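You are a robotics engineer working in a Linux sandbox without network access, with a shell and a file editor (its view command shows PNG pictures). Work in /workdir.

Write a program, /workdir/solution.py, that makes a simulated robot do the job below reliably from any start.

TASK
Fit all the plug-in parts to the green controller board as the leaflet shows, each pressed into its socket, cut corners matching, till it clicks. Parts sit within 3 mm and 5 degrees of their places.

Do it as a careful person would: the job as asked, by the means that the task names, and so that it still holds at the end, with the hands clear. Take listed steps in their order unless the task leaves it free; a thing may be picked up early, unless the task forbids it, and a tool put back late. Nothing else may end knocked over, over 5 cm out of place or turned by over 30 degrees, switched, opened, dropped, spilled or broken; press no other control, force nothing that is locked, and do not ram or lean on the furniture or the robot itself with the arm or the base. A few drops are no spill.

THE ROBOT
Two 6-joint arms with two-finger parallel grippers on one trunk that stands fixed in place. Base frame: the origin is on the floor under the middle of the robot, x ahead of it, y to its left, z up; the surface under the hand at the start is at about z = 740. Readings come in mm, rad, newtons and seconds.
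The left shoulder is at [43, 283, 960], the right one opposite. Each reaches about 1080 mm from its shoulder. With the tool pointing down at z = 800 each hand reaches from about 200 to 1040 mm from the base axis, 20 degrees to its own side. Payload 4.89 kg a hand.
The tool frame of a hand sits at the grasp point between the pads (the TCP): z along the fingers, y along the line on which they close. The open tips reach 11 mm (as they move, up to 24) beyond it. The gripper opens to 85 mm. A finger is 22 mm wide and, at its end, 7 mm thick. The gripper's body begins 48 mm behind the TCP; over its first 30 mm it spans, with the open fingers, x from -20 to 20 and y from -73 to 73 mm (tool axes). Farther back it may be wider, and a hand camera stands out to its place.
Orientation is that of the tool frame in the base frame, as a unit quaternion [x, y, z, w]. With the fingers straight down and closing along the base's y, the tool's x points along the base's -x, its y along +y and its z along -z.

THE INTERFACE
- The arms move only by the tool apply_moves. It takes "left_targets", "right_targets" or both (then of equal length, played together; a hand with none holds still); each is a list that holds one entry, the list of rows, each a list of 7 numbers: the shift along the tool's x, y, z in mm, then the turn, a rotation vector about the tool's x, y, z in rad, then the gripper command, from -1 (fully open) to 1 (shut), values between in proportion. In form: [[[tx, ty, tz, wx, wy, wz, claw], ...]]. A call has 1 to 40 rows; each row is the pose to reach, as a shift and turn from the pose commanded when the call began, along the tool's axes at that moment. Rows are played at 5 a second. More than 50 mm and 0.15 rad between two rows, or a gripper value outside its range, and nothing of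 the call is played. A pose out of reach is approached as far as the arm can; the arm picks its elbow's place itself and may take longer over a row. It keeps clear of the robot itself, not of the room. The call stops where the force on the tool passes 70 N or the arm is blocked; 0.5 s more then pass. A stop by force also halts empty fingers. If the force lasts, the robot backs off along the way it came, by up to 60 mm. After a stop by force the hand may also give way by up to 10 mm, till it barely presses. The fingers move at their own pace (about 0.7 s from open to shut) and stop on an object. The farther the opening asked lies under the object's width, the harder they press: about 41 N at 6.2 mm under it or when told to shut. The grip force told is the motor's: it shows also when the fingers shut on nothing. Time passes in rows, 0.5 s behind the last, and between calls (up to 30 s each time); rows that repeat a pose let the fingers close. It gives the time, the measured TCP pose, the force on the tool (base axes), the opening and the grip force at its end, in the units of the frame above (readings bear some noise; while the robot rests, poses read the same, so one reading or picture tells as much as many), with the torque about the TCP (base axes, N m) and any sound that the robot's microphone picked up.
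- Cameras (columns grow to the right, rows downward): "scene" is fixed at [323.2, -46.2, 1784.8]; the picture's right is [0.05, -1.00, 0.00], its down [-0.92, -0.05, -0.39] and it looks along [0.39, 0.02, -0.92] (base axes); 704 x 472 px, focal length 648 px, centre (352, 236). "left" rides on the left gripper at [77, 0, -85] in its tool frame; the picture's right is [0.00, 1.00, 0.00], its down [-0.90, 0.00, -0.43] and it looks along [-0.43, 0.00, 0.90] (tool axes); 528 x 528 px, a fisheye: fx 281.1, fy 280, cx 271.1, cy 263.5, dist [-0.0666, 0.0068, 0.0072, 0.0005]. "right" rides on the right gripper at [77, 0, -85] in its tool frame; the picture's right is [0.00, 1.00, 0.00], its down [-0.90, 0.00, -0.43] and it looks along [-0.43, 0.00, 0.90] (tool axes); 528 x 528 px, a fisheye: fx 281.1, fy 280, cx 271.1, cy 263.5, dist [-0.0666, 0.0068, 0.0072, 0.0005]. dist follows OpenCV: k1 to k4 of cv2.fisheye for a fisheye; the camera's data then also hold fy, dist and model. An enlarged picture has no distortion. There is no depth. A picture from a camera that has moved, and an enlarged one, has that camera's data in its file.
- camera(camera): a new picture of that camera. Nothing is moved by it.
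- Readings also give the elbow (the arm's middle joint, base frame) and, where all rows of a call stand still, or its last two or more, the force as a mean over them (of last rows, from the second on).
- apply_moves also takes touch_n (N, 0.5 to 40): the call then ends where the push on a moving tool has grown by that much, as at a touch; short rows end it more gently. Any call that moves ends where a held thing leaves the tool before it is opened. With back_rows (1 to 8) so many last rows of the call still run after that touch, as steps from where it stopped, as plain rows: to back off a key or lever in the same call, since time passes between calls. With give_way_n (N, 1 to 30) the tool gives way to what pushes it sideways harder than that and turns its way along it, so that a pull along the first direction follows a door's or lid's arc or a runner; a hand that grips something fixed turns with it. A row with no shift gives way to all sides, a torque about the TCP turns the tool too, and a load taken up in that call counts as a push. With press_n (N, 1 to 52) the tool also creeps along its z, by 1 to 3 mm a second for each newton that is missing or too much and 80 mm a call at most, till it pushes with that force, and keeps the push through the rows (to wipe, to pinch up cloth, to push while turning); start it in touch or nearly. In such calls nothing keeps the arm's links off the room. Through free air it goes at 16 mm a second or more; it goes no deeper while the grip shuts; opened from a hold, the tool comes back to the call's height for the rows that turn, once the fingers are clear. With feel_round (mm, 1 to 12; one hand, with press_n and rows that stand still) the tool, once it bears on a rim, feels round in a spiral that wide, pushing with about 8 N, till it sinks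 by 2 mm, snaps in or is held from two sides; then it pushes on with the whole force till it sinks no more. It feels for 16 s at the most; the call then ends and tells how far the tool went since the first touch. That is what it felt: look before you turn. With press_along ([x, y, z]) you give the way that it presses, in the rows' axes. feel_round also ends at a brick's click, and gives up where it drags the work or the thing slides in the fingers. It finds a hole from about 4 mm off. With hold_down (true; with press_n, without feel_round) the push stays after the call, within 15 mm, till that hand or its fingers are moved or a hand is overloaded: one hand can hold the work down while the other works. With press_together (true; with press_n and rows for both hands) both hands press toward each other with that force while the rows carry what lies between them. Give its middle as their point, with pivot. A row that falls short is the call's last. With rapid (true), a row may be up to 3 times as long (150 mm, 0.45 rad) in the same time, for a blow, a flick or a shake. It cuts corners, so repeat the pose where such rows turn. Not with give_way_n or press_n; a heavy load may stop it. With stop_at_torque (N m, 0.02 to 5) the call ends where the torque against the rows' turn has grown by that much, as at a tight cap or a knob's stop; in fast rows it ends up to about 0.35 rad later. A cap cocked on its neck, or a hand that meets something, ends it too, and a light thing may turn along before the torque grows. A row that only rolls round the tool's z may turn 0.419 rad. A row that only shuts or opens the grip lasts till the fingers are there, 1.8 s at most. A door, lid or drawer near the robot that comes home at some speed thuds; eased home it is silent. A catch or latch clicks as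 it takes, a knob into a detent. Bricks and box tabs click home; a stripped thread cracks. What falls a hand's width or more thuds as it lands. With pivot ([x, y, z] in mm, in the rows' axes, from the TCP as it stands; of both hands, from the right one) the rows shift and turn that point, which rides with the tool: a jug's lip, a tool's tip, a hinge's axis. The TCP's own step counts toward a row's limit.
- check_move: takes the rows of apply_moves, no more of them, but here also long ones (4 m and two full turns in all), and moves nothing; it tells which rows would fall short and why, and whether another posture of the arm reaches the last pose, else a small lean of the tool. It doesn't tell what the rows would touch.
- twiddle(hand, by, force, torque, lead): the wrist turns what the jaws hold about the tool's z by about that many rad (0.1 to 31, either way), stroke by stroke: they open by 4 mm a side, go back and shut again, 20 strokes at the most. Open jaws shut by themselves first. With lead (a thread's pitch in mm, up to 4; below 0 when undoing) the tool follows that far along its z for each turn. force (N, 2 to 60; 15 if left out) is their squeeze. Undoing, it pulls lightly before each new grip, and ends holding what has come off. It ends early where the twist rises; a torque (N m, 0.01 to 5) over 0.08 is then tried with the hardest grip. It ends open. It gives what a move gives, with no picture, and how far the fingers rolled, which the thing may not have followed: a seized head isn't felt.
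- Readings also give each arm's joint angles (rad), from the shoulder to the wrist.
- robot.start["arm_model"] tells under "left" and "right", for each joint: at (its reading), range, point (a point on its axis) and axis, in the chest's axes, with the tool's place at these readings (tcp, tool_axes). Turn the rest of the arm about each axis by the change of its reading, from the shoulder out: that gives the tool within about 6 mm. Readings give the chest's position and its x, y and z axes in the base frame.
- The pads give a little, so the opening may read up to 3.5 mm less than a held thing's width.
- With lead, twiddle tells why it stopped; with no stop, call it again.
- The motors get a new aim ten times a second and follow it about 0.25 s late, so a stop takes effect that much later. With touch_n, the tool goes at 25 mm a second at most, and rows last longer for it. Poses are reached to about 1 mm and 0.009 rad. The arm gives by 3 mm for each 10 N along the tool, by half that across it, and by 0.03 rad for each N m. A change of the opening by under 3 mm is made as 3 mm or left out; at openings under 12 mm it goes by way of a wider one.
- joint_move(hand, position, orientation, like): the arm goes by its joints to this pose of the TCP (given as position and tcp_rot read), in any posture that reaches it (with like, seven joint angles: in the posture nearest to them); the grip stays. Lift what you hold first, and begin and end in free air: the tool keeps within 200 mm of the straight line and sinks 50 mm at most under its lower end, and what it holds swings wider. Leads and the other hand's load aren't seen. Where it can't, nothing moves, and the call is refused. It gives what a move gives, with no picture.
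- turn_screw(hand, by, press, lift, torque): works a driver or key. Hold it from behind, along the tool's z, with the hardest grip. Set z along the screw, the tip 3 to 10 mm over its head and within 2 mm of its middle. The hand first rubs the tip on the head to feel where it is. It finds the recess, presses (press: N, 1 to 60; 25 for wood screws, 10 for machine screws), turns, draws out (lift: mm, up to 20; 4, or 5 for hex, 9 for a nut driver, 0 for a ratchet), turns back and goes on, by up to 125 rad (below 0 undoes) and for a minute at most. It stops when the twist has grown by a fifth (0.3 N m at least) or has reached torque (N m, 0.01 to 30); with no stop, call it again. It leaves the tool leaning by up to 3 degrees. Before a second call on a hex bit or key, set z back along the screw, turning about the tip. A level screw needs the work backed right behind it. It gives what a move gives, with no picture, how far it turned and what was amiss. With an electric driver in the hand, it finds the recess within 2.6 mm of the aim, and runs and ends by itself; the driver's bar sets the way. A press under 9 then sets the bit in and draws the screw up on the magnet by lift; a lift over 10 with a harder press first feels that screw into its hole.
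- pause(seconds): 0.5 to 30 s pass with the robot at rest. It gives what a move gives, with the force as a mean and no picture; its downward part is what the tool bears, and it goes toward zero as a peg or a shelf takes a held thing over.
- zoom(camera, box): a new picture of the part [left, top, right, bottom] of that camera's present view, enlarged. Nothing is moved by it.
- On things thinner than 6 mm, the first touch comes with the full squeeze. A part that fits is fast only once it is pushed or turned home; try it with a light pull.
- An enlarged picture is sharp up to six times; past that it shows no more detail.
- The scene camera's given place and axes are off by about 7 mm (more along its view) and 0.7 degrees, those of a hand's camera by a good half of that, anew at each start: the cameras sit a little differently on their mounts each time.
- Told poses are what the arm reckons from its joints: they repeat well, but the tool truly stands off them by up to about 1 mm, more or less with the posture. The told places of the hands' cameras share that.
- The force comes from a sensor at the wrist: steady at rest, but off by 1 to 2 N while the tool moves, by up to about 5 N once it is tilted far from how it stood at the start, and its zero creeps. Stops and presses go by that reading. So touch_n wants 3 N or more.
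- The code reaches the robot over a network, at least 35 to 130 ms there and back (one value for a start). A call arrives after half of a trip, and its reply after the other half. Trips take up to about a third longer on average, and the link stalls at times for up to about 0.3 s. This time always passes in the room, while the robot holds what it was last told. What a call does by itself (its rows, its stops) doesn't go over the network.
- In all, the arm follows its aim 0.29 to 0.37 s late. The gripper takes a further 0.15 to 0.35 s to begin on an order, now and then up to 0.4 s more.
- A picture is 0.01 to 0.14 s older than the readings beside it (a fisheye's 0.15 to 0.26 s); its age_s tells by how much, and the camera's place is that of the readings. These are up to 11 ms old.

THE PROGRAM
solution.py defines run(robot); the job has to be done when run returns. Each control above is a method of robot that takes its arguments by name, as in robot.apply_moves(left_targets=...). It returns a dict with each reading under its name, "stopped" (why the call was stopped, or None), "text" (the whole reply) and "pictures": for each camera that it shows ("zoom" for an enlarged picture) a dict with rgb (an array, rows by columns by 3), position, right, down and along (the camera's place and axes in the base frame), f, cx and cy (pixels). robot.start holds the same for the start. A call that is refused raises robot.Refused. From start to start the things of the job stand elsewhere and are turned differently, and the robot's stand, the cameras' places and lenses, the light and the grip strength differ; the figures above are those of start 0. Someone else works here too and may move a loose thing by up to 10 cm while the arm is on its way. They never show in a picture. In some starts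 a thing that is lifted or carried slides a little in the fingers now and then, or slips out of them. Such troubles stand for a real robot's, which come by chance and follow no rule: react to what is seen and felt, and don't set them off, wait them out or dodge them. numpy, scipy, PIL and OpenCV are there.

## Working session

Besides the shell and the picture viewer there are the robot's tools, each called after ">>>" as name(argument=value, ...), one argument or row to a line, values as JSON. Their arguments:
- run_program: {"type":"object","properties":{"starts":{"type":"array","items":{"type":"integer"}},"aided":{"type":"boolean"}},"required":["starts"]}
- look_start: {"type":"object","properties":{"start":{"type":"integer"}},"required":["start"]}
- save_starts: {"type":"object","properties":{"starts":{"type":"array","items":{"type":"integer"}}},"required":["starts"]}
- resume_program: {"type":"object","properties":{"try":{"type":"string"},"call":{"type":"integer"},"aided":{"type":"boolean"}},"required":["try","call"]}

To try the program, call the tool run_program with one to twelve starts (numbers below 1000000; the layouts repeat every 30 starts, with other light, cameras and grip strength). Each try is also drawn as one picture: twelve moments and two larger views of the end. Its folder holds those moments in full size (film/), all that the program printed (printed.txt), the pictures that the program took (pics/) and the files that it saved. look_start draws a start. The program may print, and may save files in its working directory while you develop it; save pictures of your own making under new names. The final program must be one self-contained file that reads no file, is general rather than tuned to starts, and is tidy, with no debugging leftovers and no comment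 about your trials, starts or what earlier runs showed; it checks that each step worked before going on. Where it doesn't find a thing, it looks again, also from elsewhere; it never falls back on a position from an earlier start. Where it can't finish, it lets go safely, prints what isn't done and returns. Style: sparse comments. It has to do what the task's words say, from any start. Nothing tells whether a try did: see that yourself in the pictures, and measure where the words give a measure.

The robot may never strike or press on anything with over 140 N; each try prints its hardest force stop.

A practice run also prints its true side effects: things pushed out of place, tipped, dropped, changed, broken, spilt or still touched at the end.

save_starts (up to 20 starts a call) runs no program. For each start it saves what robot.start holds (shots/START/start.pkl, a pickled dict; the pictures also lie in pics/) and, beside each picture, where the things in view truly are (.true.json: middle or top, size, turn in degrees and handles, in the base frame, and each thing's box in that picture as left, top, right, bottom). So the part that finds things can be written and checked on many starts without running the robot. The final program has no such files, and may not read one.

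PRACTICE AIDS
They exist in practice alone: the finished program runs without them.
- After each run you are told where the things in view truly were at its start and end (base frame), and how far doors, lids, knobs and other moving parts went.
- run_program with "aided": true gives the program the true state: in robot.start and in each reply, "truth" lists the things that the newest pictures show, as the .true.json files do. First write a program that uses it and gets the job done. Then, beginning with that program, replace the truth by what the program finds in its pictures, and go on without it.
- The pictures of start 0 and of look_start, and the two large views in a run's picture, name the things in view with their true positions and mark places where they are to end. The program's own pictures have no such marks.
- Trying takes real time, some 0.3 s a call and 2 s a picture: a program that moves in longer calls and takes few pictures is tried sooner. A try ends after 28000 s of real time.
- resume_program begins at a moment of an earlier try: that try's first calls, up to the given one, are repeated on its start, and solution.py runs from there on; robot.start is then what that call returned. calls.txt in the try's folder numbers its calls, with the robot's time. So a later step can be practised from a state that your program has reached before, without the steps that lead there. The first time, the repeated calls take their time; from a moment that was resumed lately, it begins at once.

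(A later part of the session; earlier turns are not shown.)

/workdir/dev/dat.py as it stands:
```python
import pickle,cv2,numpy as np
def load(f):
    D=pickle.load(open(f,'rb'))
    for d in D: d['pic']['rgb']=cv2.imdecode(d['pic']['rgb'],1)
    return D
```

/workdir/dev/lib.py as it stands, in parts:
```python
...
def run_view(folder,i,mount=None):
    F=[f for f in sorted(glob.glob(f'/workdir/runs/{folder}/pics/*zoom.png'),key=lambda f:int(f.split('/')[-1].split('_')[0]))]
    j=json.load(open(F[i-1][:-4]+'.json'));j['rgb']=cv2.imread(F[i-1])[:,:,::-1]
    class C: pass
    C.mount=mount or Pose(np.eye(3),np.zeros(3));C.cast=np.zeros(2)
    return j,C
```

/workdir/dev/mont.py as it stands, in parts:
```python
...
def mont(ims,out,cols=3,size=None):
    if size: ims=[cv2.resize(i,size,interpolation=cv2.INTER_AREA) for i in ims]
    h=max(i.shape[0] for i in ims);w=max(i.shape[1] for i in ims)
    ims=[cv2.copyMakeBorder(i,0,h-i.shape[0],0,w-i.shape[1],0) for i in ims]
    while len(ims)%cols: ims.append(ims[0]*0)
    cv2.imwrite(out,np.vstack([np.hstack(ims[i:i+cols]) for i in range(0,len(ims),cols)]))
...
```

```bash
cd /workdir; cat src/c_view.py dev/x_debug.py; ls runs/032_start10 runs/032_start10/pics | head -60; ls runs shots
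```

```text
def chroma(log):
    """Redness, blueness and brightness of logarithmic RGB values."""
    return np.stack([log[..., 0] - log[..., 1], log[..., 2] - log[..., 1], log.mean(-1)], -1)


def likeness(colours, material):
    """From 0 to 1: how well colours, as chroma gives them, suit a material."""
    a, b, tolerance, darkest, lightest = TINTS[material]
    along, offset = np.subtract(b, a), colours[..., :2] - a
    offset -= (offset @ along / (along @ along)).clip(0, 1)[..., None] * along
    light = colours[..., 2]
    inside = (np.minimum(light - darkest, lightest - light) / 0.3 + 0.5).clip(0, 1)
    return (np.exp(-((offset ** 2).sum(-1) / tolerance ** 2) ** 2) * inside).astype('f')


def detail(image):
    return (image - cv2.GaussianBlur(image, (0, 0), 4)).clip(-0.3, 0.3)


class View:
    """An enlarged picture, with the place that it was taken from and the fingers that hide part of it."""

    def __init__(self, picture, camera, screens=()):
        U, _, V = np.linalg.svd(np.array([picture['right'], picture['down'], picture['along']]).T)
        self.told = Pose(U @ V, picture['position'])
        self.f, self.centre = picture['f'], np.array([picture['cx'], picture['cy']])
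        self.camera, self.screens = camera, screens
        self.log = cv2.GaussianBlur(np.log(picture['rgb'].astype('f') + 20), (0, 0), 0.8)

    @property
    def pose(self):
        return self.told * self.camera.mount

    @property
    def eye(self):
        return self.told(self.camera.mount.p)

    def project(self, points):
        q = self.pose.inv()(points)
        return self.centre + self.f * q[..., :2] / np.maximum(q[..., 2:], 1)

    def frames(self, points, border=3):
        pixels = self.project(points)
        return ((pixels > border) & (pixels < np.array(self.log.shape[1::-1]) - 1 - border)).all(-1)

    def shows(self, points, border=3):
        return self.frames(points, border) & ~hidden(points, self.eye, self.screens)

    def pixel_size(self, point):
        return np.linalg.norm(point - self.eye) / self.f

    def sample(self, points, image=None):
        """The picture's values at a two-dimensional array of points."""
        return cv2.remap(self.log if image is None else image, self.project(points).astype('f'), None,
                         cv2.INTER_LINEAR, borderMode=cv2.BORDER_REPLICATE)

    def patch(self, points, step):
        """Like sample, for points on a grid that may be coarser than the pixels."""
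        blur = 0.4 * step / self.pixel_size(points.mean((0, 1)))
        return self.sample(points, cv2.GaussianBlur(self.log, (0, 0), blur) if blur > 0.6 else None)

    def colours(self, points, step):
        return chroma(self.patch(points, step)) - [*self.camera.cast, 0]

    def find_edges(self, points, tangents, reach, sign=0):
        """For each point: the direction across its edge, and the offset and contrast of the nearest real edge."""
        across = unit(np.cross(tangents, self.eye - points))
        pixel = self.pixel_size(points.mean(0))
        step = max(0.7 * pixel, reach / 12, 0.12)
        n = int(np.ceil(reach / step)) + 2
        t = np.arange(-n, n + 1) * step
        line = points[:, None] + across[:, None] * t[:, None]
        values = sum(self.sample(line + tangents[:, None] * k * max(0.35, pixel)) for k in (-1, 0, 1)) / 3
        change = values[:, 2:] - values[:, :-2]
        slope = (sign * change.sum(2)).clip(0) if sign else np.linalg.norm(change, axis=2)
        before, here, after, t = slope[:, :-2], slope[:, 1:-1], slope[:, 2:], t[2:-2]
        peak = (here >= before) & (here >= after)
        best = np.arange(len(points)), (peak * np.sqrt(here) * np.exp(-(t / max(reach, step)) ** 2)).argmax(1)
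        a, b, c = before[best], here[best], after[best]
        return across, t[best[1]] + step * ((a - c) / (2 * (a - 2 * b + c) - 1e-9)).clip(-0.5, 0.5), b * peak[best]


def robust_step(J, r, weight, scale, prior, pull):
    """Solves J x = r, discounting misfits beyond scale, with x drawn toward pull by the weights prior."""
    x, w = np.zeros(J.shape[1]), weight / 2
    for _ in range(6):
        x = np.linalg.solve(J.T @ (J * w[:, None]) + np.diag(prior), J.T @ (w * r) + prior * pull)
        w = weight / (1 + ((J @ x - r) / scale) ** 2)
    return x


def plane_grid(frame, half_x, half_y, step=1.0):
    """Points of a frame's xy plane: rows run along its x, columns along its y."""
    x, y = np.meshgrid(np.arange(-half_x, half_x + step / 2, step), np.arange(-half_y, half_y + step / 2, step),
                       indexing='ij')
    return frame(np.stack([x, y, 0 * x], -1))


def level(position, yaw=0.0):
    return Pose(rot(EZ * yaw), position)


# ---- development tracing
import pickle,time,traceback
np.set_printoptions(precision=1,suppress=True,linewidth=200)
LIMIT=4200
class Tap:
    def __init__(s,r): s.r=r;s.start=r.start;s.t=0;s.n=0;s.Refused=r.Refused;s.truth={};s.pics=0
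    def __getattr__(s,n):
        def f(**kw):
            r=getattr(s.r,n)(**kw);s.n+=1
            s.t=r.get('time',s.t)
            if s.t>LIMIT: raise KeyboardInterrupt
            if n=='zoom': s.pics=getattr(s,'pics',0)+1
            if r.get('truth'): s.truth=r['truth']
            if r.get('heard') or (r.get('stopped') and 'as much as was asked' not in r['stopped'] and 'sank' not in r['stopped']): log('   !',r.get('heard'),str(r.get('stopped'))[:150],{k:v for k,v in kw.items() if k in('press_n','touch_n')})
            if 'out of reach' in r['text']: log('   ! SHORT',r['text'][r['text'].index('out of reach'):][:130].split('\n')[0])
            return r
        return f
LOG=open('log.txt','w')
def log(*a):
    print('%6.1f #%d p%d'%(TAP.t,TAP.n,getattr(TAP,'pics',0)),*a,file=LOG,flush=True)
def vs_truth(kind,pose):
    T=[t for t in TAP.truth if all(w in t['name'] for w in kind.name.split())]
    if not T: return ''
    t=min(T,key=lambda t:np.linalg.norm(pose.p-t['centre']))
    return 'err %s tilt %s/%.0f'%(pose.p-t['centre'],t.get('tilt'),np.degrees(angle(pose.R[:,2],EZ)))
def wrap(o,name,after=None,before=None):
    g=isinstance(o,dict);f=o[name] if g else getattr(o,name)
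    def w(*a,**k):
        t=time.process_time()
        if before: before(*a)
        r=f(*a,**k)
        if after: after(r,time.process_time()-t,*a)
        return r
    o.__setitem__(name,w) if g else setattr(o,name,w)
LAST={}
def keepfit(r,t,s,*a):
    LAST['fit']=s
wrap(Fit,'__init__',keepfit)
def q(f): return 'e%.2f c%.2f'%(f.edge_share,f.colour_share)
wrap(globals(),'best_fit',lambda r,t,*a:LAST.update(best=r))
wrap(globals(),'calibrate',lambda r,t,c,V,*a:log('calib',len(V),r[0].p,r[1],c.mount.p,np.degrees(rotvec(c.mount.R))))
wrap(globals(),'track_board',lambda r,t,v,b,*a:log('  track',r[0].p-b.p,'%.2f deg share %.2f'%(np.degrees(rotvec(r[0].R@b.R.T)[2]),r[1])))
def true_in_hand():
    k,tool,held=JOB.part.kind,JOB.hand.pose,JOB.grasp.pose.inv()
    T=[x for x in TAP.truth if all(w in x['name'] for w in k.name.split())];T=T and min(T,key=lambda x:np.linalg.norm(tool(held.p)-x['centre']))
    return T,('true %s tilt %s/%.0f'%(tool.inv()(np.array(T['centre'],float))-held.p,T['tilt'],np.degrees(angle((tool*held).R[:,2],EZ))) if T else '')
def held_log(r,t,S,v):
    tool,held=JOB.hand.pose,JOB.grasp.pose.inv();T,tr=true_in_hand()
    g=lambda m:'g%.2f'%S.agreement(v.told*S.tool_in_view*m,v)
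    log('  hold','MOVED' if r else 'same',g(level([0,0,0])),*(('->',g(r),r(held.p)-held.p,'%.0f'%np.degrees(rotvec(r.R))[1]) if r else ()),tr,'w%.1f'%JOB.hand.width)
    pickle.dump(dict(kind=JOB.part.kind.name,tool=(tool.R,tool.p),held=(held.R,held.p),pic=TAP.pics,ref=LAST['ref'],truth=T,mount=(v.camera.mount.R,v.camera.mount.p),cast=v.camera.cast,width=JOB.hand.width,t=TAP.t),HOLDS);HOLDS.flush()
HOLDS=open('holds.pkl','wb')
wrap(Snapshot,'slip',held_log)
wrap(Snapshot,'__init__',lambda r,t,s,*a:(LAST.update(ref=TAP.pics),log('  snap w%.0f'%s.weights.sum(),true_in_hand()[1])))
def keepjob(s,*a):
    global JOB
    JOB=s
wrap(Job,'__init__',None,keepjob)
wrap(globals(),'key_side',lambda r,t,f,S,e:log('examine',f.kind.name,r.p,'up',r.R[2],q(f),len(S),'moved',r.p-e.p,'flip' if (r.R*e.R).sum()<1 else '',vs_truth(f.kind,r)))
wrap(Job,'table_height',lambda r,t,s:log('table',s.hand.side,'%.2f'%r))
wrap(Job,'survey',lambda r,t,s:log('survey cpu %.0f'%t,len(s.scene.parts),'lack',[k.name for k in KINDS.values() if s.scene.lacking(k)]))
wrap(Job,'search_round',lambda r,t,s,p:log('search cpu %.0f'%t,'lack',[k.name for k in KINDS.values() if s.scene.lacking(k)]))
wrap(Job,'plan',lambda r,t,s,p:log('plan',r[0].side,'fit' if r[1].up is None else 'stand' if r[1].up[2]>.9 else 'shift',p.pose.p,'w%.1f f%.0f gap%.0f lean%.0f'%(r[1].grasp.width,r[1].grasp.firmness,r[1].opening-r[1].grasp.span,np.degrees(leaning(r[1].tool.R))),'dn' if r[1].tool.R[2,0]<0 else 'up','cpu %.1f'%t))
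wrap(Job,'nudge',lambda r,t,s,p:log('NUDGE cpu %.0f'%t,p.pose.p))
wrap(Job,'last_look',lambda r,t,s,p:log('  last',*((q(LAST['fit']),p.part.pose.p-LAST['p'],vs_truth(p.part.kind,p.part.pose)) if LAST['fit'] else ('hidden',))),lambda s,p:LAST.update(p=p.part.pose.p,fit=None))
wrap(Job,'finish',lambda r,t,s,k:log('  seated',s.part.clicked,q(LAST['fit']),LAST['fit'].pose.p-s.part.pose.p,vs_truth(s.part.kind,s.part.pose)))
wrap(Job,'take',lambda r,t,s,p,c:log('  took w%.1f'%s.hand.width))
wrap(Job,'line_up',lambda r,t,s,k:LAST.update(rim=r))
wrap(Job,'enter',lambda r,t,s,*a:log('  enter',r,s.hand.pose.p-LAST['rim'].p))
wrap(Job,'fill',None,lambda s,k:k[0] in s.fitted or log('=====',k[0]))
wrap(Job,'recover',None,lambda s:log('RECOVER',str(sys.exc_info()[1]),*[n+' '+q(LAST[n]) for n in('fit','best') if LAST.get(n)]))
wrap(Hand,'feel',lambda r,t,s,*a:log('  feel',r[0],'%.1f'%r[1],s.force))
wrap(Hand,'press',lambda r,t,s,f,*a:log('  press',f[0],s.pose.p-LAST['pp'],s.force),lambda s,*a:LAST.update(pp=s.pose.p))
import sys
_run=run
def run(robot):
    global TAP
    TAP=Tap(robot)
    try: _run(TAP)
    except BaseException: traceback.print_exc(file=LOG);traceback.print_exc(limit=-2);LOG.flush()
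    import resource;log('end cpu %.0f mem %d'%(time.process_time(),resource.getrusage(0).ru_maxrss/1000))
wrap(globals(),'reads_backward',lambda r,t,*a:r and log('  BACKWARD'))
runs/032_start10:
calls.txt
film
film.png
holds.pkl
log.txt
pics
printed.txt
solution.py

runs/032_start10/pics:
000_left.json
000_left.png
000_right.json
000_right.png
000_scene.json
000_scene.png
006_zoom.json
006_zoom.png
007_zoom.json
007_zoom.png
010_zoom.json
010_zoom.png
012_zoom.json
012_zoom.png
014_zoom.json
014_zoom.png
015_zoom.json
015_zoom.png
018_zoom.json
018_zoom.png
020_zoom.json
020_zoom.png
022_zoom.json
022_zoom.png
023_zoom.json
023_zoom.png
026_zoom.json
026_zoom.png
028_zoom.json
028_zoom.png
033_zoom.json
033_zoom.png
034_zoom.json
034_zoom.png
037_zoom.json
037_zoom.png
039_zoom.json
039_zoom.png
041_zoom.json
041_zoom.png
042_zoom.json
042_zoom.png
045_zoom.json
045_zoom.png
047_zoom.json
047_zoom.png
049_zoom.json
049_zoom.png
050_zoom.json
runs:
002_start1
003_start0
004_start0
005_start0
006_start0
007_start0
008_start0
008_start3
008_start6
008_start7
009_start0
010_start0
011_start3
012_start0
012_start1
012_start2
012_start4
012_start5
012_start7
012_start8
012_start9
013_start0
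014_start0
015_start0
016_start0
017_start0
018_start0
019_start0
020_start0
021_start0
022_start0
023_start0
024_start0
025_start1
025_start2
025_start3
025_start4
026_start4
027_start0
028_start0
029_start0
030_start5
030_start6
030_start7
030_start8
031_start30
031_start31
031_start32
031_start9
032_start10
032_start11
032_start12
032_start13

shots:
0
1
2
3
4
5
6
7
8
9
```

```bash
cd /workdir; head -8 runs/032_start10/log.txt; grep -nE "survey|search|RECOVER|=====|coding" runs/032_start10/log.txt | cut -c1-170 | head -70
```

```text
  57.1 #49 p24   feel True -2.6 [ 0.3 -0.2  0.9]
  59.7 #50 p24 table left 740.38
  71.8 #57 p27 calib 3 [712.4   9.  767.9] True [-1.4 -2.   8. ] [0.2 0.1 0. ]
  84.8 #60 p27   feel True -2.9 [-0.6 -0.5  0.4]
  87.4 #61 p27 table right 740.08
  99.5 #68 p30 calib 3 [711.8  10.4 767.6] True [0.4 2.6 1.3] [ 0.1 -0.2 -0.3]
  99.5 #68 p30 survey cpu 78 18 lack []
  99.5 #68 p30 ===== BZ1
7:  99.5 #68 p30 survey cpu 78 18 lack []
8:  99.5 #68 p30 ===== BZ1
23: 184.1 #98 p37 ===== TIMER
47: 288.0 #150 p48 ===== K1
70: 367.7 #191 p59 ===== K2
93: 454.9 #236 p70 ===== K3
104: 484.9 #254 p76 RECOVER the relay has slipped out fit e0.81 c0.73 best e0.79 c0.70
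106: 492.8 #262 p79 search cpu 0 lack ['relay']
109: 554.0 #316 p105 survey cpu 86 17 lack ['relay']
110: 590.4 #322 p108 search cpu 3 lack []
111: 597.7 #326 p110 RECOVER the relay is not where it was seen fit e0.31 c-0.30 best e0.46 c-0.25
112: 604.0 #332 p113 search cpu 3 lack ['relay']
113: 613.8 #338 p116 search cpu 2 lack []
114: 621.2 #342 p118 RECOVER the relay is not where it was seen fit e0.33 c0.04 best e0.41 c0.08
115: 628.2 #348 p121 search cpu 0 lack []
147: 740.1 #412 p140 ===== F2
171: 855.6 #468 p151 ===== F1
195: 954.0 #519 p162 ===== GREEN 1
217:1032.9 #557 p173 ===== GREEN 2
248:1144.8 #616 p188 ===== YELLOW 1
270:1226.3 #656 p199 ===== YELLOW 2
301:1346.2 #717 p214 ===== RED 1
332:1445.6 #774 p229 ===== RED 2
376:1593.0 #855 p252 ===== CALL KEYS
407:1718.5 #916 p267 ===== 12 V IN
430:1806.3 #959 p278 ===== CODE
431:1819.9 #964 p280 examine coding block [764.5 466.7 746.8] up [0. 1. 0.] e0.50 c0.32 2 moved [ 1.8 -0.7 -0. ]  err [100.5 608.7  -0.2] tilt 90/90
440:1861.8 #985 p286 RECOVER the coding block is not where it was seen fit e0.17 c-0.85 best e0.28 c-0.95
441:1867.7 #991 p289 search cpu 14 lack []
442:1886.8 #995 p291 examine coding block [640.4 310.5 746.6] up [ 0.  1. -0.] e0.46 c0.71 2 moved [ 0.7 -0.3 -2.6]  err [-23.6 452.5  -0.4] tilt 90/90
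453:1922.0 #1016 p298 examine coding block [518.3 108.8 747.3] up [ 0.  1. -0.] e0.46 c0.69 2 moved [-5.7  8.8 -5.4] flip err [-145.7  250.8    0.3] tilt 90/93
462:1955.5 #1035 p304 RECOVER the coding block is not where it was seen fit e0.24 c0.32 best e0.22 c0.29
463:1961.4 #1041 p307 search cpu 36 lack []
464:1999.8 #1045 p309 RECOVER the coding block is not where it was seen fit e0.29 c-0.32 best e0.38 c-0.23
465:2006.7 #1051 p312 search cpu 26 lack []
466:2042.2 #1056 p314 examine coding block [526.1  88.2 748.4] up [-0.2  1.   0.1] e0.53 c0.71 2 moved [1.1 2.2 1.9]  err [-137.9  230.2    1.4] tilt 90/84
477:2076.1 #1077 p321 examine coding block [569.2 144.3 749.2] up [-0.3  0.9  0.2] e0.42 c0.69 2 moved [ 5.2  4.3 -3.5]  err [-94.8 286.3   2.2] tilt 90/79
486:2110.0 #1096 p327 examine coding block [576.1 143.4 747.2] up [-0. -1. -0.] e0.44 c0.66 2 moved [12.1  3.4 -5.5] flip err [-87.9 285.4   0.2] tilt 90/93
495:2144.0 #1115 p333 examine coding block [564.1 141.9 748.9] up [-1.   0.   0.2] e0.41 c0.68 2 moved [ 0.1  1.9 -3.7] flip err [-99.9 283.9   1.9] tilt 90/78
499:2158.1 #1122 p334 RECOVER the fingers didn't close on the coding block as meant fit e0.35 c0.78 best e0.41 c0.68
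500:2169.8 #1128 p336 examine coding block [561.9 143.4 748.9] up [-0.2  1.   0.2] e0.51 c0.63 2 moved [-2.5 -0.1 -0.1]  err [-102.1  285.4    1.9] tilt 90/77
511:2204.9 #1149 p343 examine coding block [524.7  28.  746.6] up [-0.  1.  0.] e0.48 c0.58 2 moved [0.7 0.  0. ]  err [-139.3  170.    -0.4] tilt 90/90
520:2236.9 #1168 p349 examine coding block [531.3 -20.  746.7] up [-0.  1. -0.] e0.45 c0.39 2 moved [ 7.3 -0.  -6. ] flip err [-132.7  122.    -0.3] tilt 90/90
529:2269.4 #1187 p355 examine coding block [578.2  -0.1 746.6] up [-0.  1. -0.] e0.45 c0.62 2 moved [ 6.2 -8.1 -6.1] flip err [-85.8 141.9  -0.4] tilt 90/90
538:2302.2 #1206 p361 examine coding block [535.5  13.  746.7] up [ 0.  1. -0.] e0.45 c0.49 2 moved [ 11.5 -11.   -6. ] flip err [-128.5  155.    -0.3] tilt 90/91
547:2331.1 #1225 p367 examine coding block [502.7  16.3 746.6] up [-0.  1.  0.] e0.49 c0.48 2 moved [ 2.7 -3.7  0. ]  err [-161.3  158.3   -0.4] tilt 90/90
556:2363.0 #1244 p373 examine coding block [532.2  35.7 746.7] up [-0.  1. -0.] e0.47 c0.52 2 moved [ 8.2 -8.3 -6. ] flip err [-131.8  177.7   -0.3] tilt 90/90
565:2396.1 #1263 p379 examine coding block [508.5  15.4 746.7] up [-0.  1. -0.] e0.48 c0.46 2 moved [ 8.5 -4.6 -6. ] flip err [-155.5  157.4   -0.3] tilt 90/91
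574:2428.6 #1282 p385 examine coding block [496.3 -25.7 746.7] up [ 0.  1. -0.] e0.41 c0.58 2 moved [ 8.3 -5.7 -6. ] flip err [-167.7  116.3   -0.3] tilt 90/91
583:2461.8 #1301 p391 examine coding block [542.2   7.7 746.7] up [-0.  1. -0.] e0.43 c0.67 2 moved [  2.2 -12.3  -6. ] flip err [-121.8  149.7   -0.3] tilt 90/91
592:2499.8 #1321 p397 examine coding block [494.7   5.1 747.8] up [-1. -0. -0.] e0.42 c0.56 2 moved [ 6.7 -6.9 -4.9] flip err [-169.3  147.1    0.8] tilt 90/91
596:2514.7 #1328 p398 RECOVER the fingers didn't close on the coding block as meant fit e0.22 c0.79 best e0.42 c0.56
597:2521.7 #1333 p400 examine coding block [493.5   5.  746.6] up [-0. -1. -0.] e0.45 c0.67 2 moved [-1.1  1.3 -1.2]  err [-170.5  147.    -0.4] tilt 90/90
601:2538.4 #1339 p401 RECOVER the fingers met something fit e0.44 c0.62 best e0.45 c0.67
602:2551.8 #1345 p403 examine coding block [492.1   6.  746.6] up [-0. -1. -0.] e0.42 c0.67 2 moved [-2.3  0.7  0.1]  err [-171.9  148.    -0.4] tilt 90/90
613:2590.5 #1367 p410 examine coding block [546.4 -23.4 746.6] up [-0. -1. -0.] e0.45 c0.68 2 moved [ 2.4 -7.4 -6.1] flip err [-117.6  118.6   -0.4] tilt 90/90
624:2625.9 #1388 p417 examine coding block [496.4 -31.6 746.6] up [ 0. -1. -0.] e0.44 c0.67 2 moved [ -3.6 -11.6  -6.1] flip err [-167.6  110.4   -0.4] tilt 90/90
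633:2658.8 #1407 p423 examine coding block [498.4  -7.9 746.6] up [-0. -1. -0.] e0.44 c0.66 2 moved [ -1.6 -11.9  -6. ] flip err [-165.6  134.1   -0.4] tilt 90/90
642:2691.2 #1426 p429 examine coding block [500.  -78.8 746.6] up [-0. -1. -0.] e0.47 c0.66 2 moved [-0.  -6.8 -6.1] flip err [-164.    63.2   -0.4] tilt 90/90
653:2727.4 #1447 p436 examine coding block [ 576.8 -161.5  746.6] up [-0. -1. -0.] e0.47 c0.69 2 moved [-7.2 -5.5 -6.1] flip err [-87.2 -19.5  -0.4] tilt 90/90
662:2760.3 #1466 p442 examine coding block [ 573.  -158.6  746.7] up [-0. -1. -0.] e0.43 c0.68 2 moved [-11.   -2.6  -6. ] flip err [-91.  -16.6  -0.3] tilt 90/91
671:2797.2 #1486 p448 examine coding block [ 572.1 -159.8  746.7] up [-0. -1. -0.] e0.45 c0.65 2 moved [-11.9  -3.8  -6. ] flip err [-91.9 -17.8  -0.3] tilt 90/90
675:2817.7 #1496 p449 RECOVER the fingers didn't close on the coding block as meant fit e0.40 c0.63 best e0.45 c0.65
676:2820.3 #1497 p449 ===== OUT A
707:2929.1 #1554 p464 ===== OUT B
735:3021.4 #1603 p477 ===== CODE
736:3034.4 #1609 p479 examine coding block [ 571.6 -160.7  746.6] up [-0. -1. -0.] e0.49 c0.70 2 moved [ 0.6 -2.6  0. ]  err [-92.4 -18.7  -0.4] tilt 90/90
745:3068.1 #1628 p485 RECOVER the coding block is not where it was seen fit e0.17 c-0.57 best e0.19 c-0.50
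746:3074.4 #1634 p488 search cpu 10 lack []
747:3089.8 #1638 p490 examine coding block [588.3 -93.3 746.8] up [-0.  1. -0.] e0.47 c0.61 2 moved [0.4 1.4 0.1]  err [-75.7  48.7  -0.2] tilt 90/91
```

View /workdir/runs/032_start10/pics/000_scene.png

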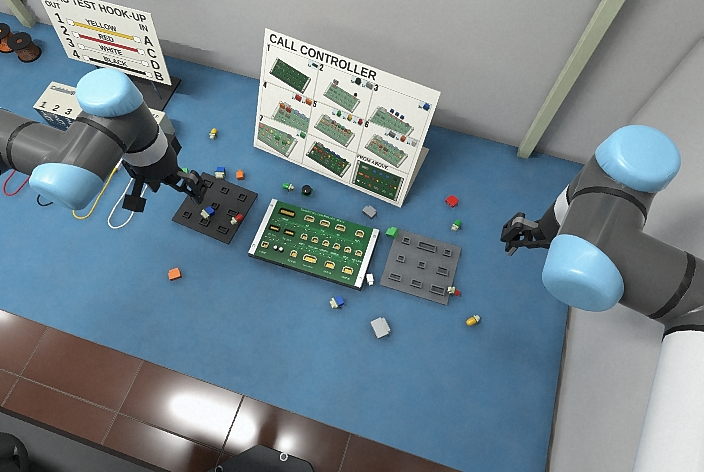

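```bash
cd /workdir/dev; cat mont.py; cat > t17.py <<'E'
from lib import *
ims=[]
for i in [279,280,290,291,297,298,313,314]:
    j,C=run_view('032_start10',i);ims.append(cv2.resize(j['rgb'][:,:,::-1],(400,400)))
mont(ims,'../pics/a.png',4)
ims=[]
for i in range(80,106):
    j,C=run_view('032_start10',i);ims.append(cv2.resize(j['rgb'][:,:,::-1],(300,300)))
mont(ims,'../pics/b.png',6)
E
python3 t17.py
```

```text
import sys,cv2,numpy as np,glob
def mont(ims,out,cols=3,size=None):
    if size: ims=[cv2.resize(i,size,interpolation=cv2.INTER_AREA) for i in ims]
    h=max(i.shape[0] for i in ims);w=max(i.shape[1] for i in ims)
    ims=[cv2.copyMakeBorder(i,0,h-i.shape[0],0,w-i.shape[1],0) for i in ims]
    while len(ims)%cols: ims.append(ims[0]*0)
    cv2.imwrite(out,np.vstack([np.hstack(ims[i:i+cols]) for i in range(0,len(ims),cols)]))
if __name__=='__main__':
    cols=int(sys.argv[1]);sz=int(sys.argv[2])
    fs=sum([sorted(glob.glob(a)) for a in sys.argv[3:]],[])
    ims=[cv2.imread(f) for f in fs]
    if sz: ims=[cv2.resize(i,(sz,int(sz*i.shape[0]/i.shape[1])),interpolation=cv2.INTER_AREA) for i in ims]
    for i,f in zip(ims,fs): cv2.putText(i,f.split('/')[-1][:-4],(3,14),0,.45,(0,255,255),1)
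    mont(ims,'/workdir/pics/m.png',cols)
```

View /workdir/pics/a.png

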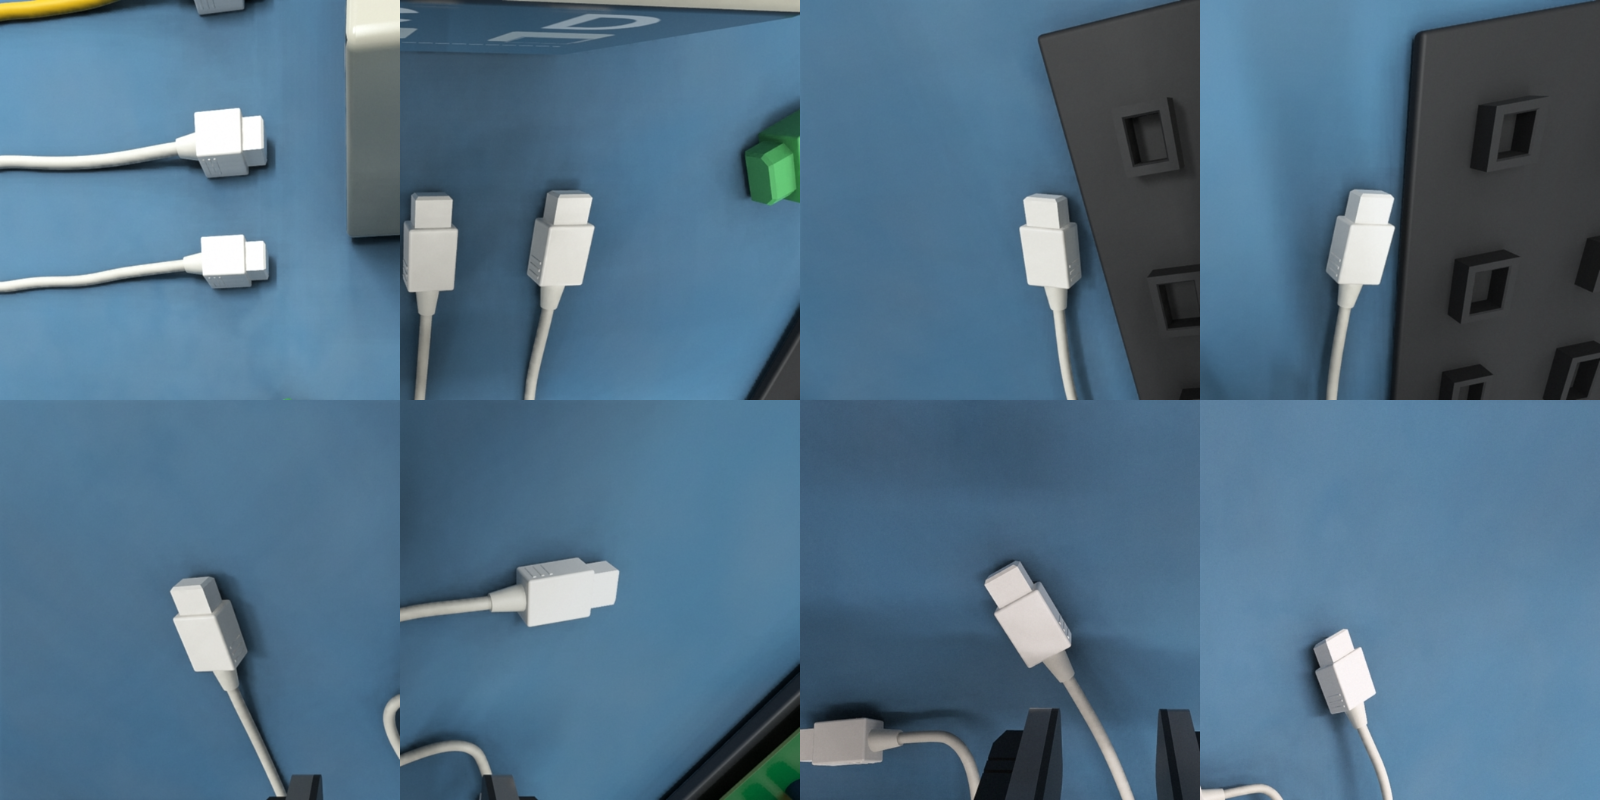

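View /workdir/pics/b.png

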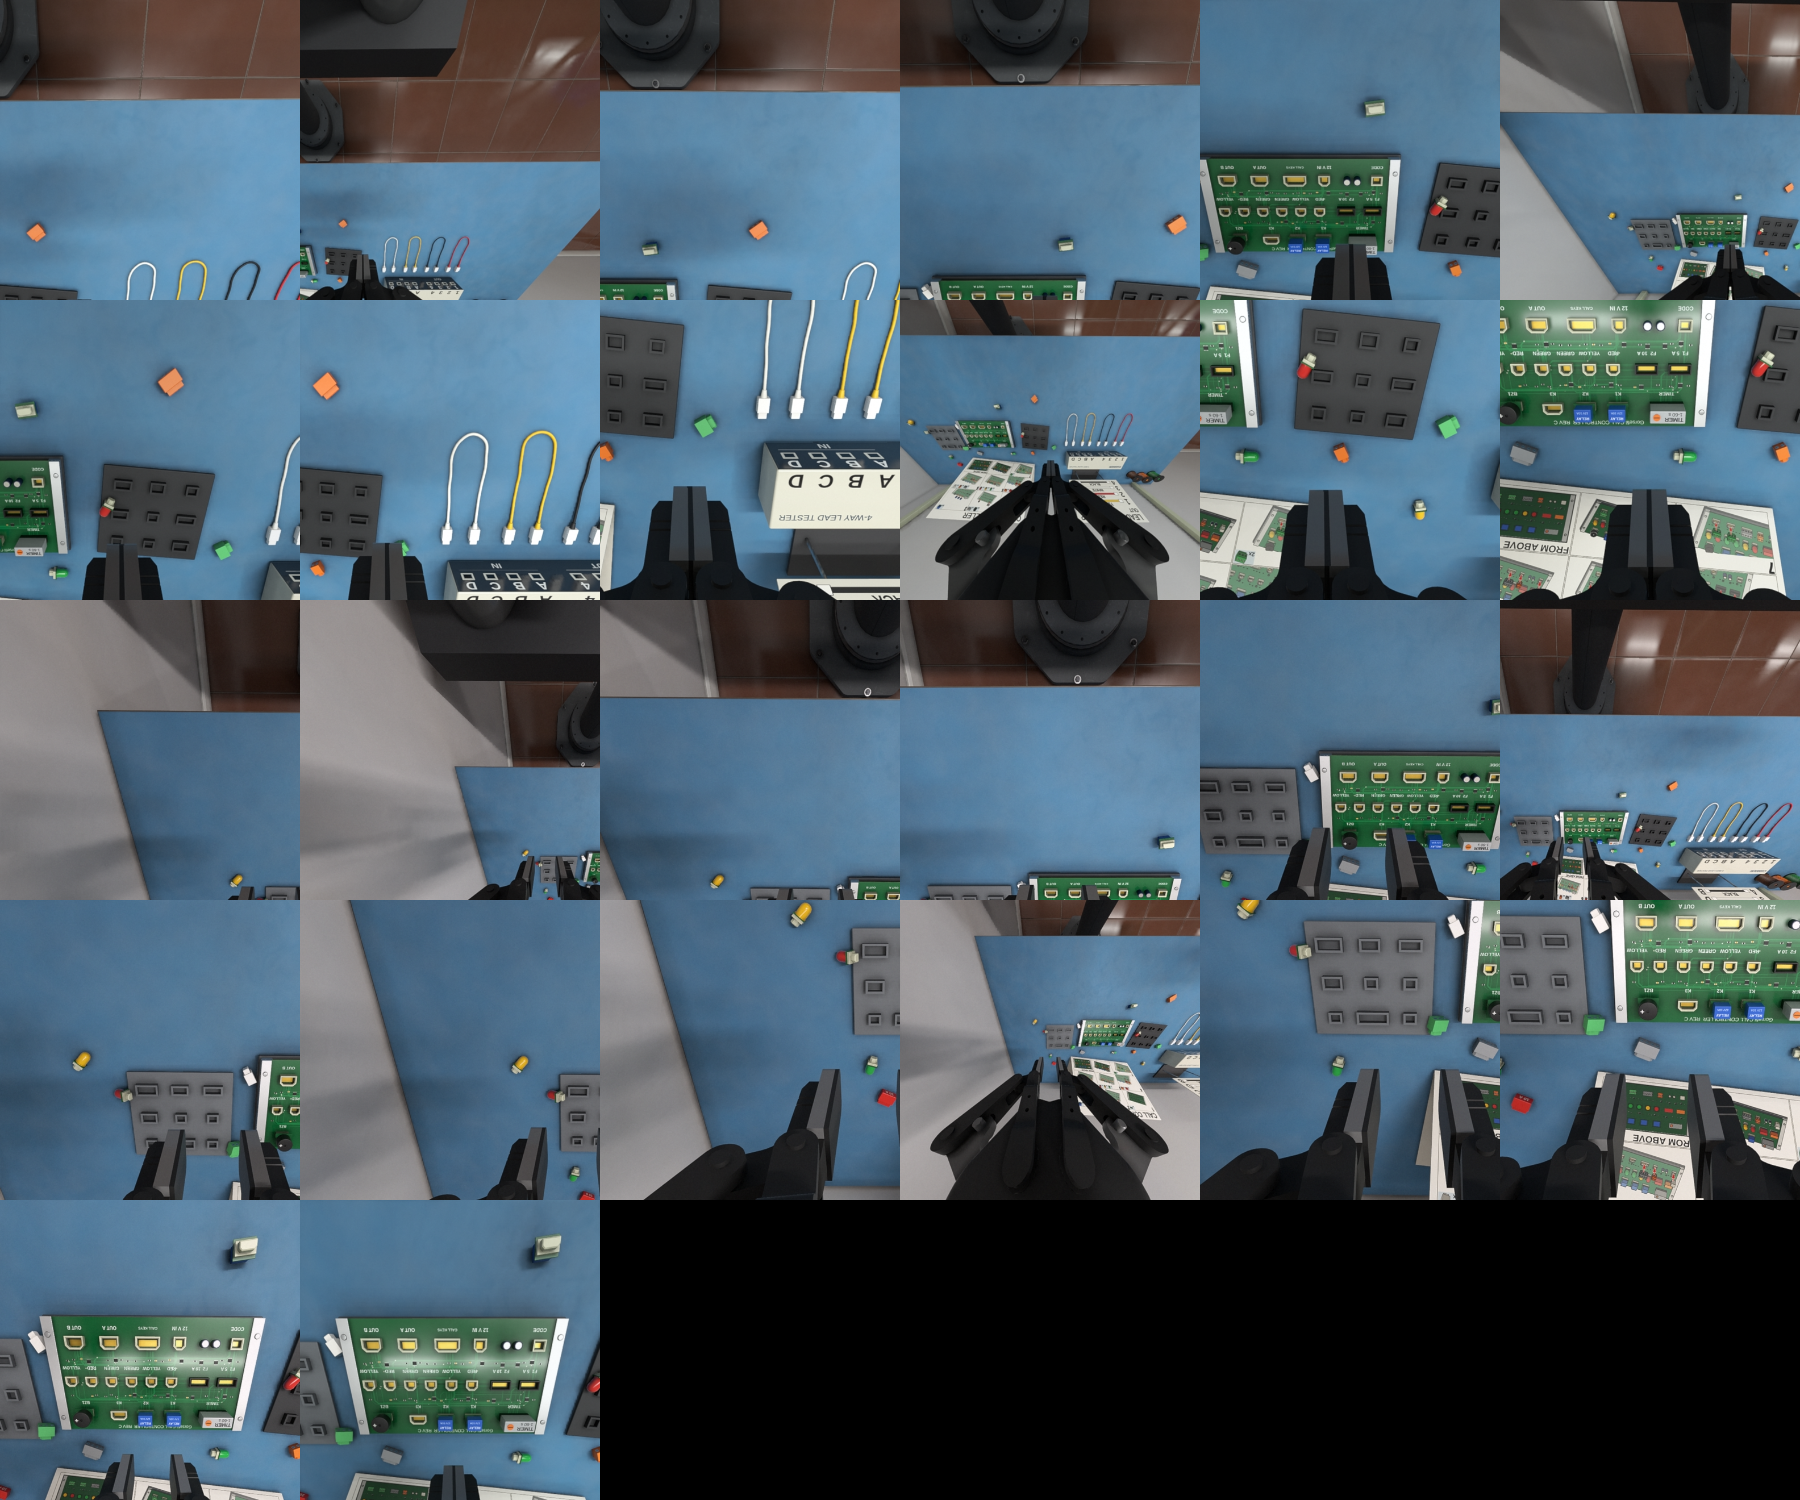

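```bash
cd /workdir/dev; cat ../src/a_geometry.py | sed -n 60,162p; cat ../src/e_arm.py
```

```text
def circle(r, n=20):
    a = np.arange(n) * 2 * np.pi / n
    return r * np.c_[np.cos(a), np.sin(a)]


def stack(*layers, at=(0, 0)):
    return np.vstack([np.c_[ring + at, np.full(len(ring), float(z))] for ring, z in layers])


def box(w, d, z0, z1, at=(0, 0)):
    return stack((outline(w, d), z0), (outline(w, d), z1), at=at)


def cylinder(r, z0, z1, at=(0, 0)):
    return stack((circle(r), z0), (circle(r), z1), at=at)


def dome(r, z0, z1):
    cap = [(circle(r * np.cos(a)), z1 - r + r * np.sin(a)) for a in rad([0, 20, 40, 60, 80])]
    return stack((circle(r), z0), *cap)


def plug(w, d, cut, height=7.0, lead=1.0):
    full = outline(w, d, cut)
    return stack((outline(w - 2 * lead, d - 2 * lead, cut and cut - 0.6 * lead), 0), (full, lead), (full, height))


def along_ring(ring, z, step):
    """Points and tangents along a closed polygon, clear of its corners."""
    points, tangents = [], []
    for a, b in zip(ring, np.roll(ring, -1, 0)):
        n = max(1, round(np.linalg.norm(b - a) / step))
        points.append(a + np.outer((np.arange(n) + 0.5) / n, b - a))
        tangents.append(np.tile(unit(b - a), (n, 1)))
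    points, tangents = np.vstack(points), np.vstack(tangents)
    return np.c_[points, np.full(len(points), float(z))], np.c_[tangents, np.zeros(len(points))]


def hidden(points, eye, hulls):
    """Which points have one of the convex hulls between them and the eye."""
    ray = unit(eye - points)
    covered = np.zeros(len(points), bool)
    for planes in hulls:
        rate = ray @ planes[:, :3].T
        t = -(points @ planes[:, :3].T + planes[:, 3]) / np.where(np.abs(rate) < 1e-9, 1e-9, rate)
        enter = np.where(rate <= -1e-9, t, 0).max(1).clip(0)
        covered |= np.where(rate > -1e-9, t, np.inf).min(1) > enter + 0.15
    return covered


def planes_of(vertices):
    return np.unique(ConvexHull(vertices).equations.round(5), axis=0)


class Shape:
    """Convex solids, each (material, vertices), sampled along their edges and over their faces."""

    def __init__(self, solids, marks=(), step=1.2):
        self.solids = list(solids)
        self.hulls = [planes_of(v) for _, v in solids]
        self.corners = np.vstack([v for _, v in solids])
        self.size = np.ptp(self.corners, axis=0)
        edges, faces = [], []
        for k, (material, vertices) in enumerate([*solids, *marks]):
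            hull = ConvexHull(vertices)
            normals = hull.equations[:, :3]
            for i, (simplex, neighbours) in enumerate(zip(hull.simplices, hull.neighbors)):
                for corner, j in enumerate(neighbours):
                    if j > i and normals[i] @ normals[j] < 0.9999:
                        a, b = vertices[np.delete(simplex, corner)]
                        length = np.linalg.norm(b - a)
                        n = max(1, round(length / step))
                        edges += [[*(a + (b - a) * (m + 0.5) / n), *unit(b - a), *normals[i], *normals[j], length / n, k]
                                  for m in range(n)]
                if k < len(solids):
                    a, b, c = vertices[simplex]
                    n = int(np.linalg.norm(np.cross(b - a, c - a)) / 2 + (i * 0.618) % 1)
                    uv = np.outer(np.arange(n) + i, [0.7549, 0.5698]) % 1
                    uv = np.where(uv.sum(1, keepdims=True) > 1, 1 - uv, uv)
                    faces += [[*p, *normals[i], k] for p in a + uv @ [b - a, c - a]]
        edges, faces = np.array(edges), np.array(faces)
        self.point, self.tangent, self.side_a, self.side_b = np.split(edges[:, :12], 4, 1)
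        self.length, self.owner = edges[:, 12], edges[:, 13].astype(int)
        self.crease = (self.side_a * self.side_b).sum(1) < 0.85
        self.skin, self.skin_normal, self.skin_owner = faces[:, :3], faces[:, 3:6], faces[:, 6].astype(int)

    def edges_seen(self, eye, screens=()):
        """Indices of the edge samples seen from the eye, and which of them lie on a solid's outline."""
        ray = eye - self.point
        a, b = (ray * self.side_a).sum(1) > 0, (ray * self.side_b).sum(1) > 0
        index = np.flatnonzero((a ^ b) | (a & b & self.crease))
        index = index[~hidden(self.point[index], eye, [*self.hulls, *screens])]
        return index, (a ^ b)[index]

    def skin_seen(self, eye, screens=()):
        """Indices of the face samples seen from the eye, and how squarely they face it."""
        facing = (unit(eye - self.skin) * self.skin_normal).sum(1)
        index = np.flatnonzero(facing > 0.1)
        index = index[~hidden(self.skin[index], eye, [*self.hulls, *screens])]
        return index, facing[index]




DOWN = np.diag([-1.0, 1.0, -1.0])
LENS = np.array([77.0, 0.0, -85.0])
OPEN = 85.2


def attitude(yaw, tilt=(0, 0, 0)):
    return rot(tilt) @ rot(EZ * yaw) @ DOWN


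def yaw_and_tilt(R):
    lean = swing(-EZ, R[:, 2])
    turn = lean.T @ R @ DOWN
    return np.arctan2(turn[1, 0], turn[0, 0]), rotvec(lean)


def tip_reach(opening):
    """How far the fingertips reach beyond the TCP."""
    return np.interp(opening, [17, 30, 42, 55, 70, OPEN], [24, 23.3, 22, 20, 16.3, 11])


def fingers(opening):
    tip, y = tip_reach(opening), opening / 2
    solids = []
    for side in (-1, 1):
        solids += [box(22, 7, tip - 6, tip, (0, side * (y + 3.5))), box(22, 13, tip - 38, tip - 6, (0, side * (y + 6.5))),
                   np.vstack([box(30, 22, tip - 42, tip - 38, (0, side * (y + 11))),
                              box(40, 33, tip - 56, tip - 43, (0, side * (y + 16.5))),
                              box(40, 50, -80, -55, (0, side * 45))])]
    return solids


def gripper(opening):
    return fingers(opening) + [box(40, 146, -100, -48), cylinder(42, -200, -90), box(82, 46, -120, -81, (61, 0)),
                               box(30, 36, -125, -81, (-40, 0))]


class Camera:
    """A hand camera: its lens, how it truly sits on its mount, and its colour cast."""

    def __init__(self, picture):
        self.f = np.array([picture['f'], picture['fy']])
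        self.centre, self.dist = np.array([picture['cx'], picture['cy']]), picture['dist']
        self.size = len(picture['rgb'])
        self.axes = np.array([picture['right'], picture['down'], picture['along']]).T
        self.mount = Pose(np.eye(3), np.zeros(3))
        self.cast = np.zeros(2)

    def box(self, ray, spread):
        """The square of the fisheye picture that lies within an angle of a ray, given in the camera's axes."""
        off = angle(unit(ray), EZ)
        middle = self.centre + self.f * unit(ray[:2]) * off * (1 + self.dist @ off ** np.array([2, 4, 6, 8]))
        half = np.clip(self.f[0] * spread, self.size / 12, self.size * 0.43)
        middle = middle.clip(half, self.size - half)
        return [int(v) for v in (*(middle - half), *(middle + half))]


class Hand:
    def __init__(self, robot, side):
        self.robot, self.side = robot, side
        self.opening, self.board, self.clicks = OPEN, None, 0
        self.read(robot.start)
        self.camera = Camera(robot.start['pictures'][side])
        self.camera_axes = self.pose.R.T @ self.camera.axes
        model = robot.start['arm_model'][side]
        base, shoulder, elbow, outer, inner = np.array(model['point'])[[0, 1, 3, 4, 5]]
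        across, bend = np.array(model['axis'])[[1, 5]]
        wrist = inner + bend * ((model['tcp'] - inner) @ bend)
        self.base = base + robot.start['chest position']
        self.upper = np.linalg.norm(np.cross(elbow - shoulder, across))
        self.fore = np.linalg.norm(np.cross(outer - elbow, across))
        self.offset, self.neck = (wrist - base) @ across, np.linalg.norm(wrist - inner)
        self.length = np.linalg.norm(model['tcp'] - wrist)
        self.roll_limit = model['range'][-1][1] - 0.08

    def read(self, reply):
        self.reply = reply
        self.clicks += 'snap' in str(reply.get('heard'))
        self.pose = Pose(Rotation.from_quat(reply[self.side + '_tcp_rot']).as_matrix(), reply[self.side + '_position'])
        self.width, self.force = reply[self.side + '_grip_width'], np.array(reply[self.side + '_wrist_force'])

    def posture(self, poses):
        """For tool poses: which are in reach, the wrist's roll, and points along the arm's outer links."""
        R, p = np.array([q.R for q in poses]), np.array([q.p for q in poses])
        wrist = p - self.length * R[..., 2]
        r = wrist - self.base
        heading = np.arctan2(r[:, 1], r[:, 0]) - np.arcsin((self.offset / np.hypot(r[:, 0], r[:, 1])).clip(-1, 1))
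        ahead = np.c_[np.cos(heading), np.sin(heading), 0 * heading]
        across = np.cross(EZ, ahead)
        bend = unit(np.cross(R[..., 2], across))
        inner = wrist - self.neck * bend
        outer = inner - self.offset * across
        span = np.linalg.norm(outer - self.base, axis=1)
        rise = np.arctan2((outer - self.base)[:, 2], ((outer - self.base) * ahead).sum(1))
        rise += np.arccos(((span ** 2 + self.upper ** 2 - self.fore ** 2) / (2 * span * self.upper)).clip(-1, 1))
        elbow = self.base + self.upper * (ahead * np.cos(rise)[:, None] + EZ * np.sin(rise)[:, None])
        roll = np.arctan2(-(bend * R[..., 1]).sum(1), -(bend * R[..., 0]).sum(1))
        links = np.stack([wrist, inner, outer] + [outer + (elbow - outer) * k for k in (0.2, 0.4, 0.6, 0.8, 1.0)], 1)
        x, y, z = np.moveaxis(links, 2, 0)
        at_trunk = ((x < np.interp(z, [860, 950], [235, 190])) & (np.abs(y) < 320) & (z < 1100)).any(1)
        fine = ((span > 230) & (span < self.upper + self.fore - 15) & (np.abs(roll) < self.roll_limit)
                & (np.abs((R[..., 2] * across).sum(1)) < 0.88) & ~at_trunk)
        return fine, roll, links

    def between(self, a, b, step=45.0):
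        """Poses along the straight way from a to b, turning the way round that the wrist can."""
        (yaw_a, tilt_a), (yaw_b, tilt_b) = yaw_and_tilt(a.R), yaw_and_tilt(b.R)
        roll_a, roll_b = self.posture([a, b])[1]
        yaw_b += 2 * np.pi * np.round((roll_b - roll_a - yaw_b + yaw_a) / (2 * np.pi))
        turn = np.hypot(yaw_b - yaw_a, np.linalg.norm(tilt_b - tilt_a))
        n = int(max(np.linalg.norm(b.p - a.p) / step, turn / 0.135)) + 1
        return [Pose(attitude(yaw_a + (yaw_b - yaw_a) * k, tilt_a + (tilt_b - tilt_a) * k), a.p + (b.p - a.p) * k)
                for k in np.arange(1, n + 1) / n]

    def rows(self, poses):
        here, claw = self.pose.inv(), float(np.clip(1 - 2 * self.opening / OPEN, -1, 1))
        rows = [[*map(float, (here * q).p), *map(float, rotvec((here * q).R)), claw] for q in poses]
        return {self.side + '_targets': [rows]}

    def play(self, poses, **options):
        """Goes through the poses, less than half a turn in a call; returns why it stopped early, or None."""
        while poses:
            n = next((k for k, q in enumerate(poses) if k == 38 or np.trace(self.pose.R.T @ q.R) < -0.7), len(poses))
            now, poses = poses[:n], poses[n:]
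            try:
                self.read(self.robot.apply_moves(**self.rows(now + now[-1:] * (2 * bool(poses))), **options))
            except self.robot.Refused as refusal:
                return str(refusal)
            if self.reply['stopped']:
                return self.reply['stopped']
        return None

    def follow(self, corners, step=45.0):
        legs = zip([self.pose] + corners, corners)
        return self.play([q for a, b in legs for q in self.between(a, b, step) + [b, b]])

    def feel(self, corners, beyond, force=4.0):
        """Follows the corners and goes on past the last until it touches, slowly at the end; tells how far it is short."""
        goal = corners[-1]
        way = unit(goal.p - ([self.pose] + corners)[-2].p)
        corners = [self.pose, *corners[:-1], goal.moved(-5 * way)]
        poses = [q for a, b in zip(corners, corners[1:]) for q in self.between(a, b, 5)]
        poses += [goal.moved(way * k) for k in (-3.5, *np.arange(-2, beyond + 0.1))]
        touched = self.play(poses + poses[-1:], touch_n=force) is not None
        return touched, (goal.p - self.pose.p) @ way

    def press(self, forces, rows=6, **options):
        """Pushes down with growing forces until something clicks, then takes the push off again."""
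        free, clicks = self.force, self.clicks
        for force in forces:
            aside = (self.force - free) * [0.15, 0.15, 0]
            self.play([self.pose.moved(aside)] * rows, press_n=force, press_along=(-self.pose.R[2]).tolist(), **options)
            if self.clicks > clicks:
                break
        for _ in range(5):
            excess = self.force - free
            if np.linalg.norm(excess) < 3.5:
                break
            self.play([self.pose.moved(excess * [0.15, 0.15, 0.3])] * 3)

    def grip(self, opening):
        self.opening = opening
        return self.play([self.pose] * 2)

    def view(self, point, radius):
        ray = self.camera_axes.T @ (self.pose.inv()(point) - LENS)
        box = self.camera.box(ray, np.arctan(radius / np.linalg.norm(ray)))
        picture = self.robot.zoom(camera=self.side, box=box)['pictures']['zoom']
        return View(picture, self.camera, [planes_of(self.pose(solid)) for solid in fingers(self.width)])
```

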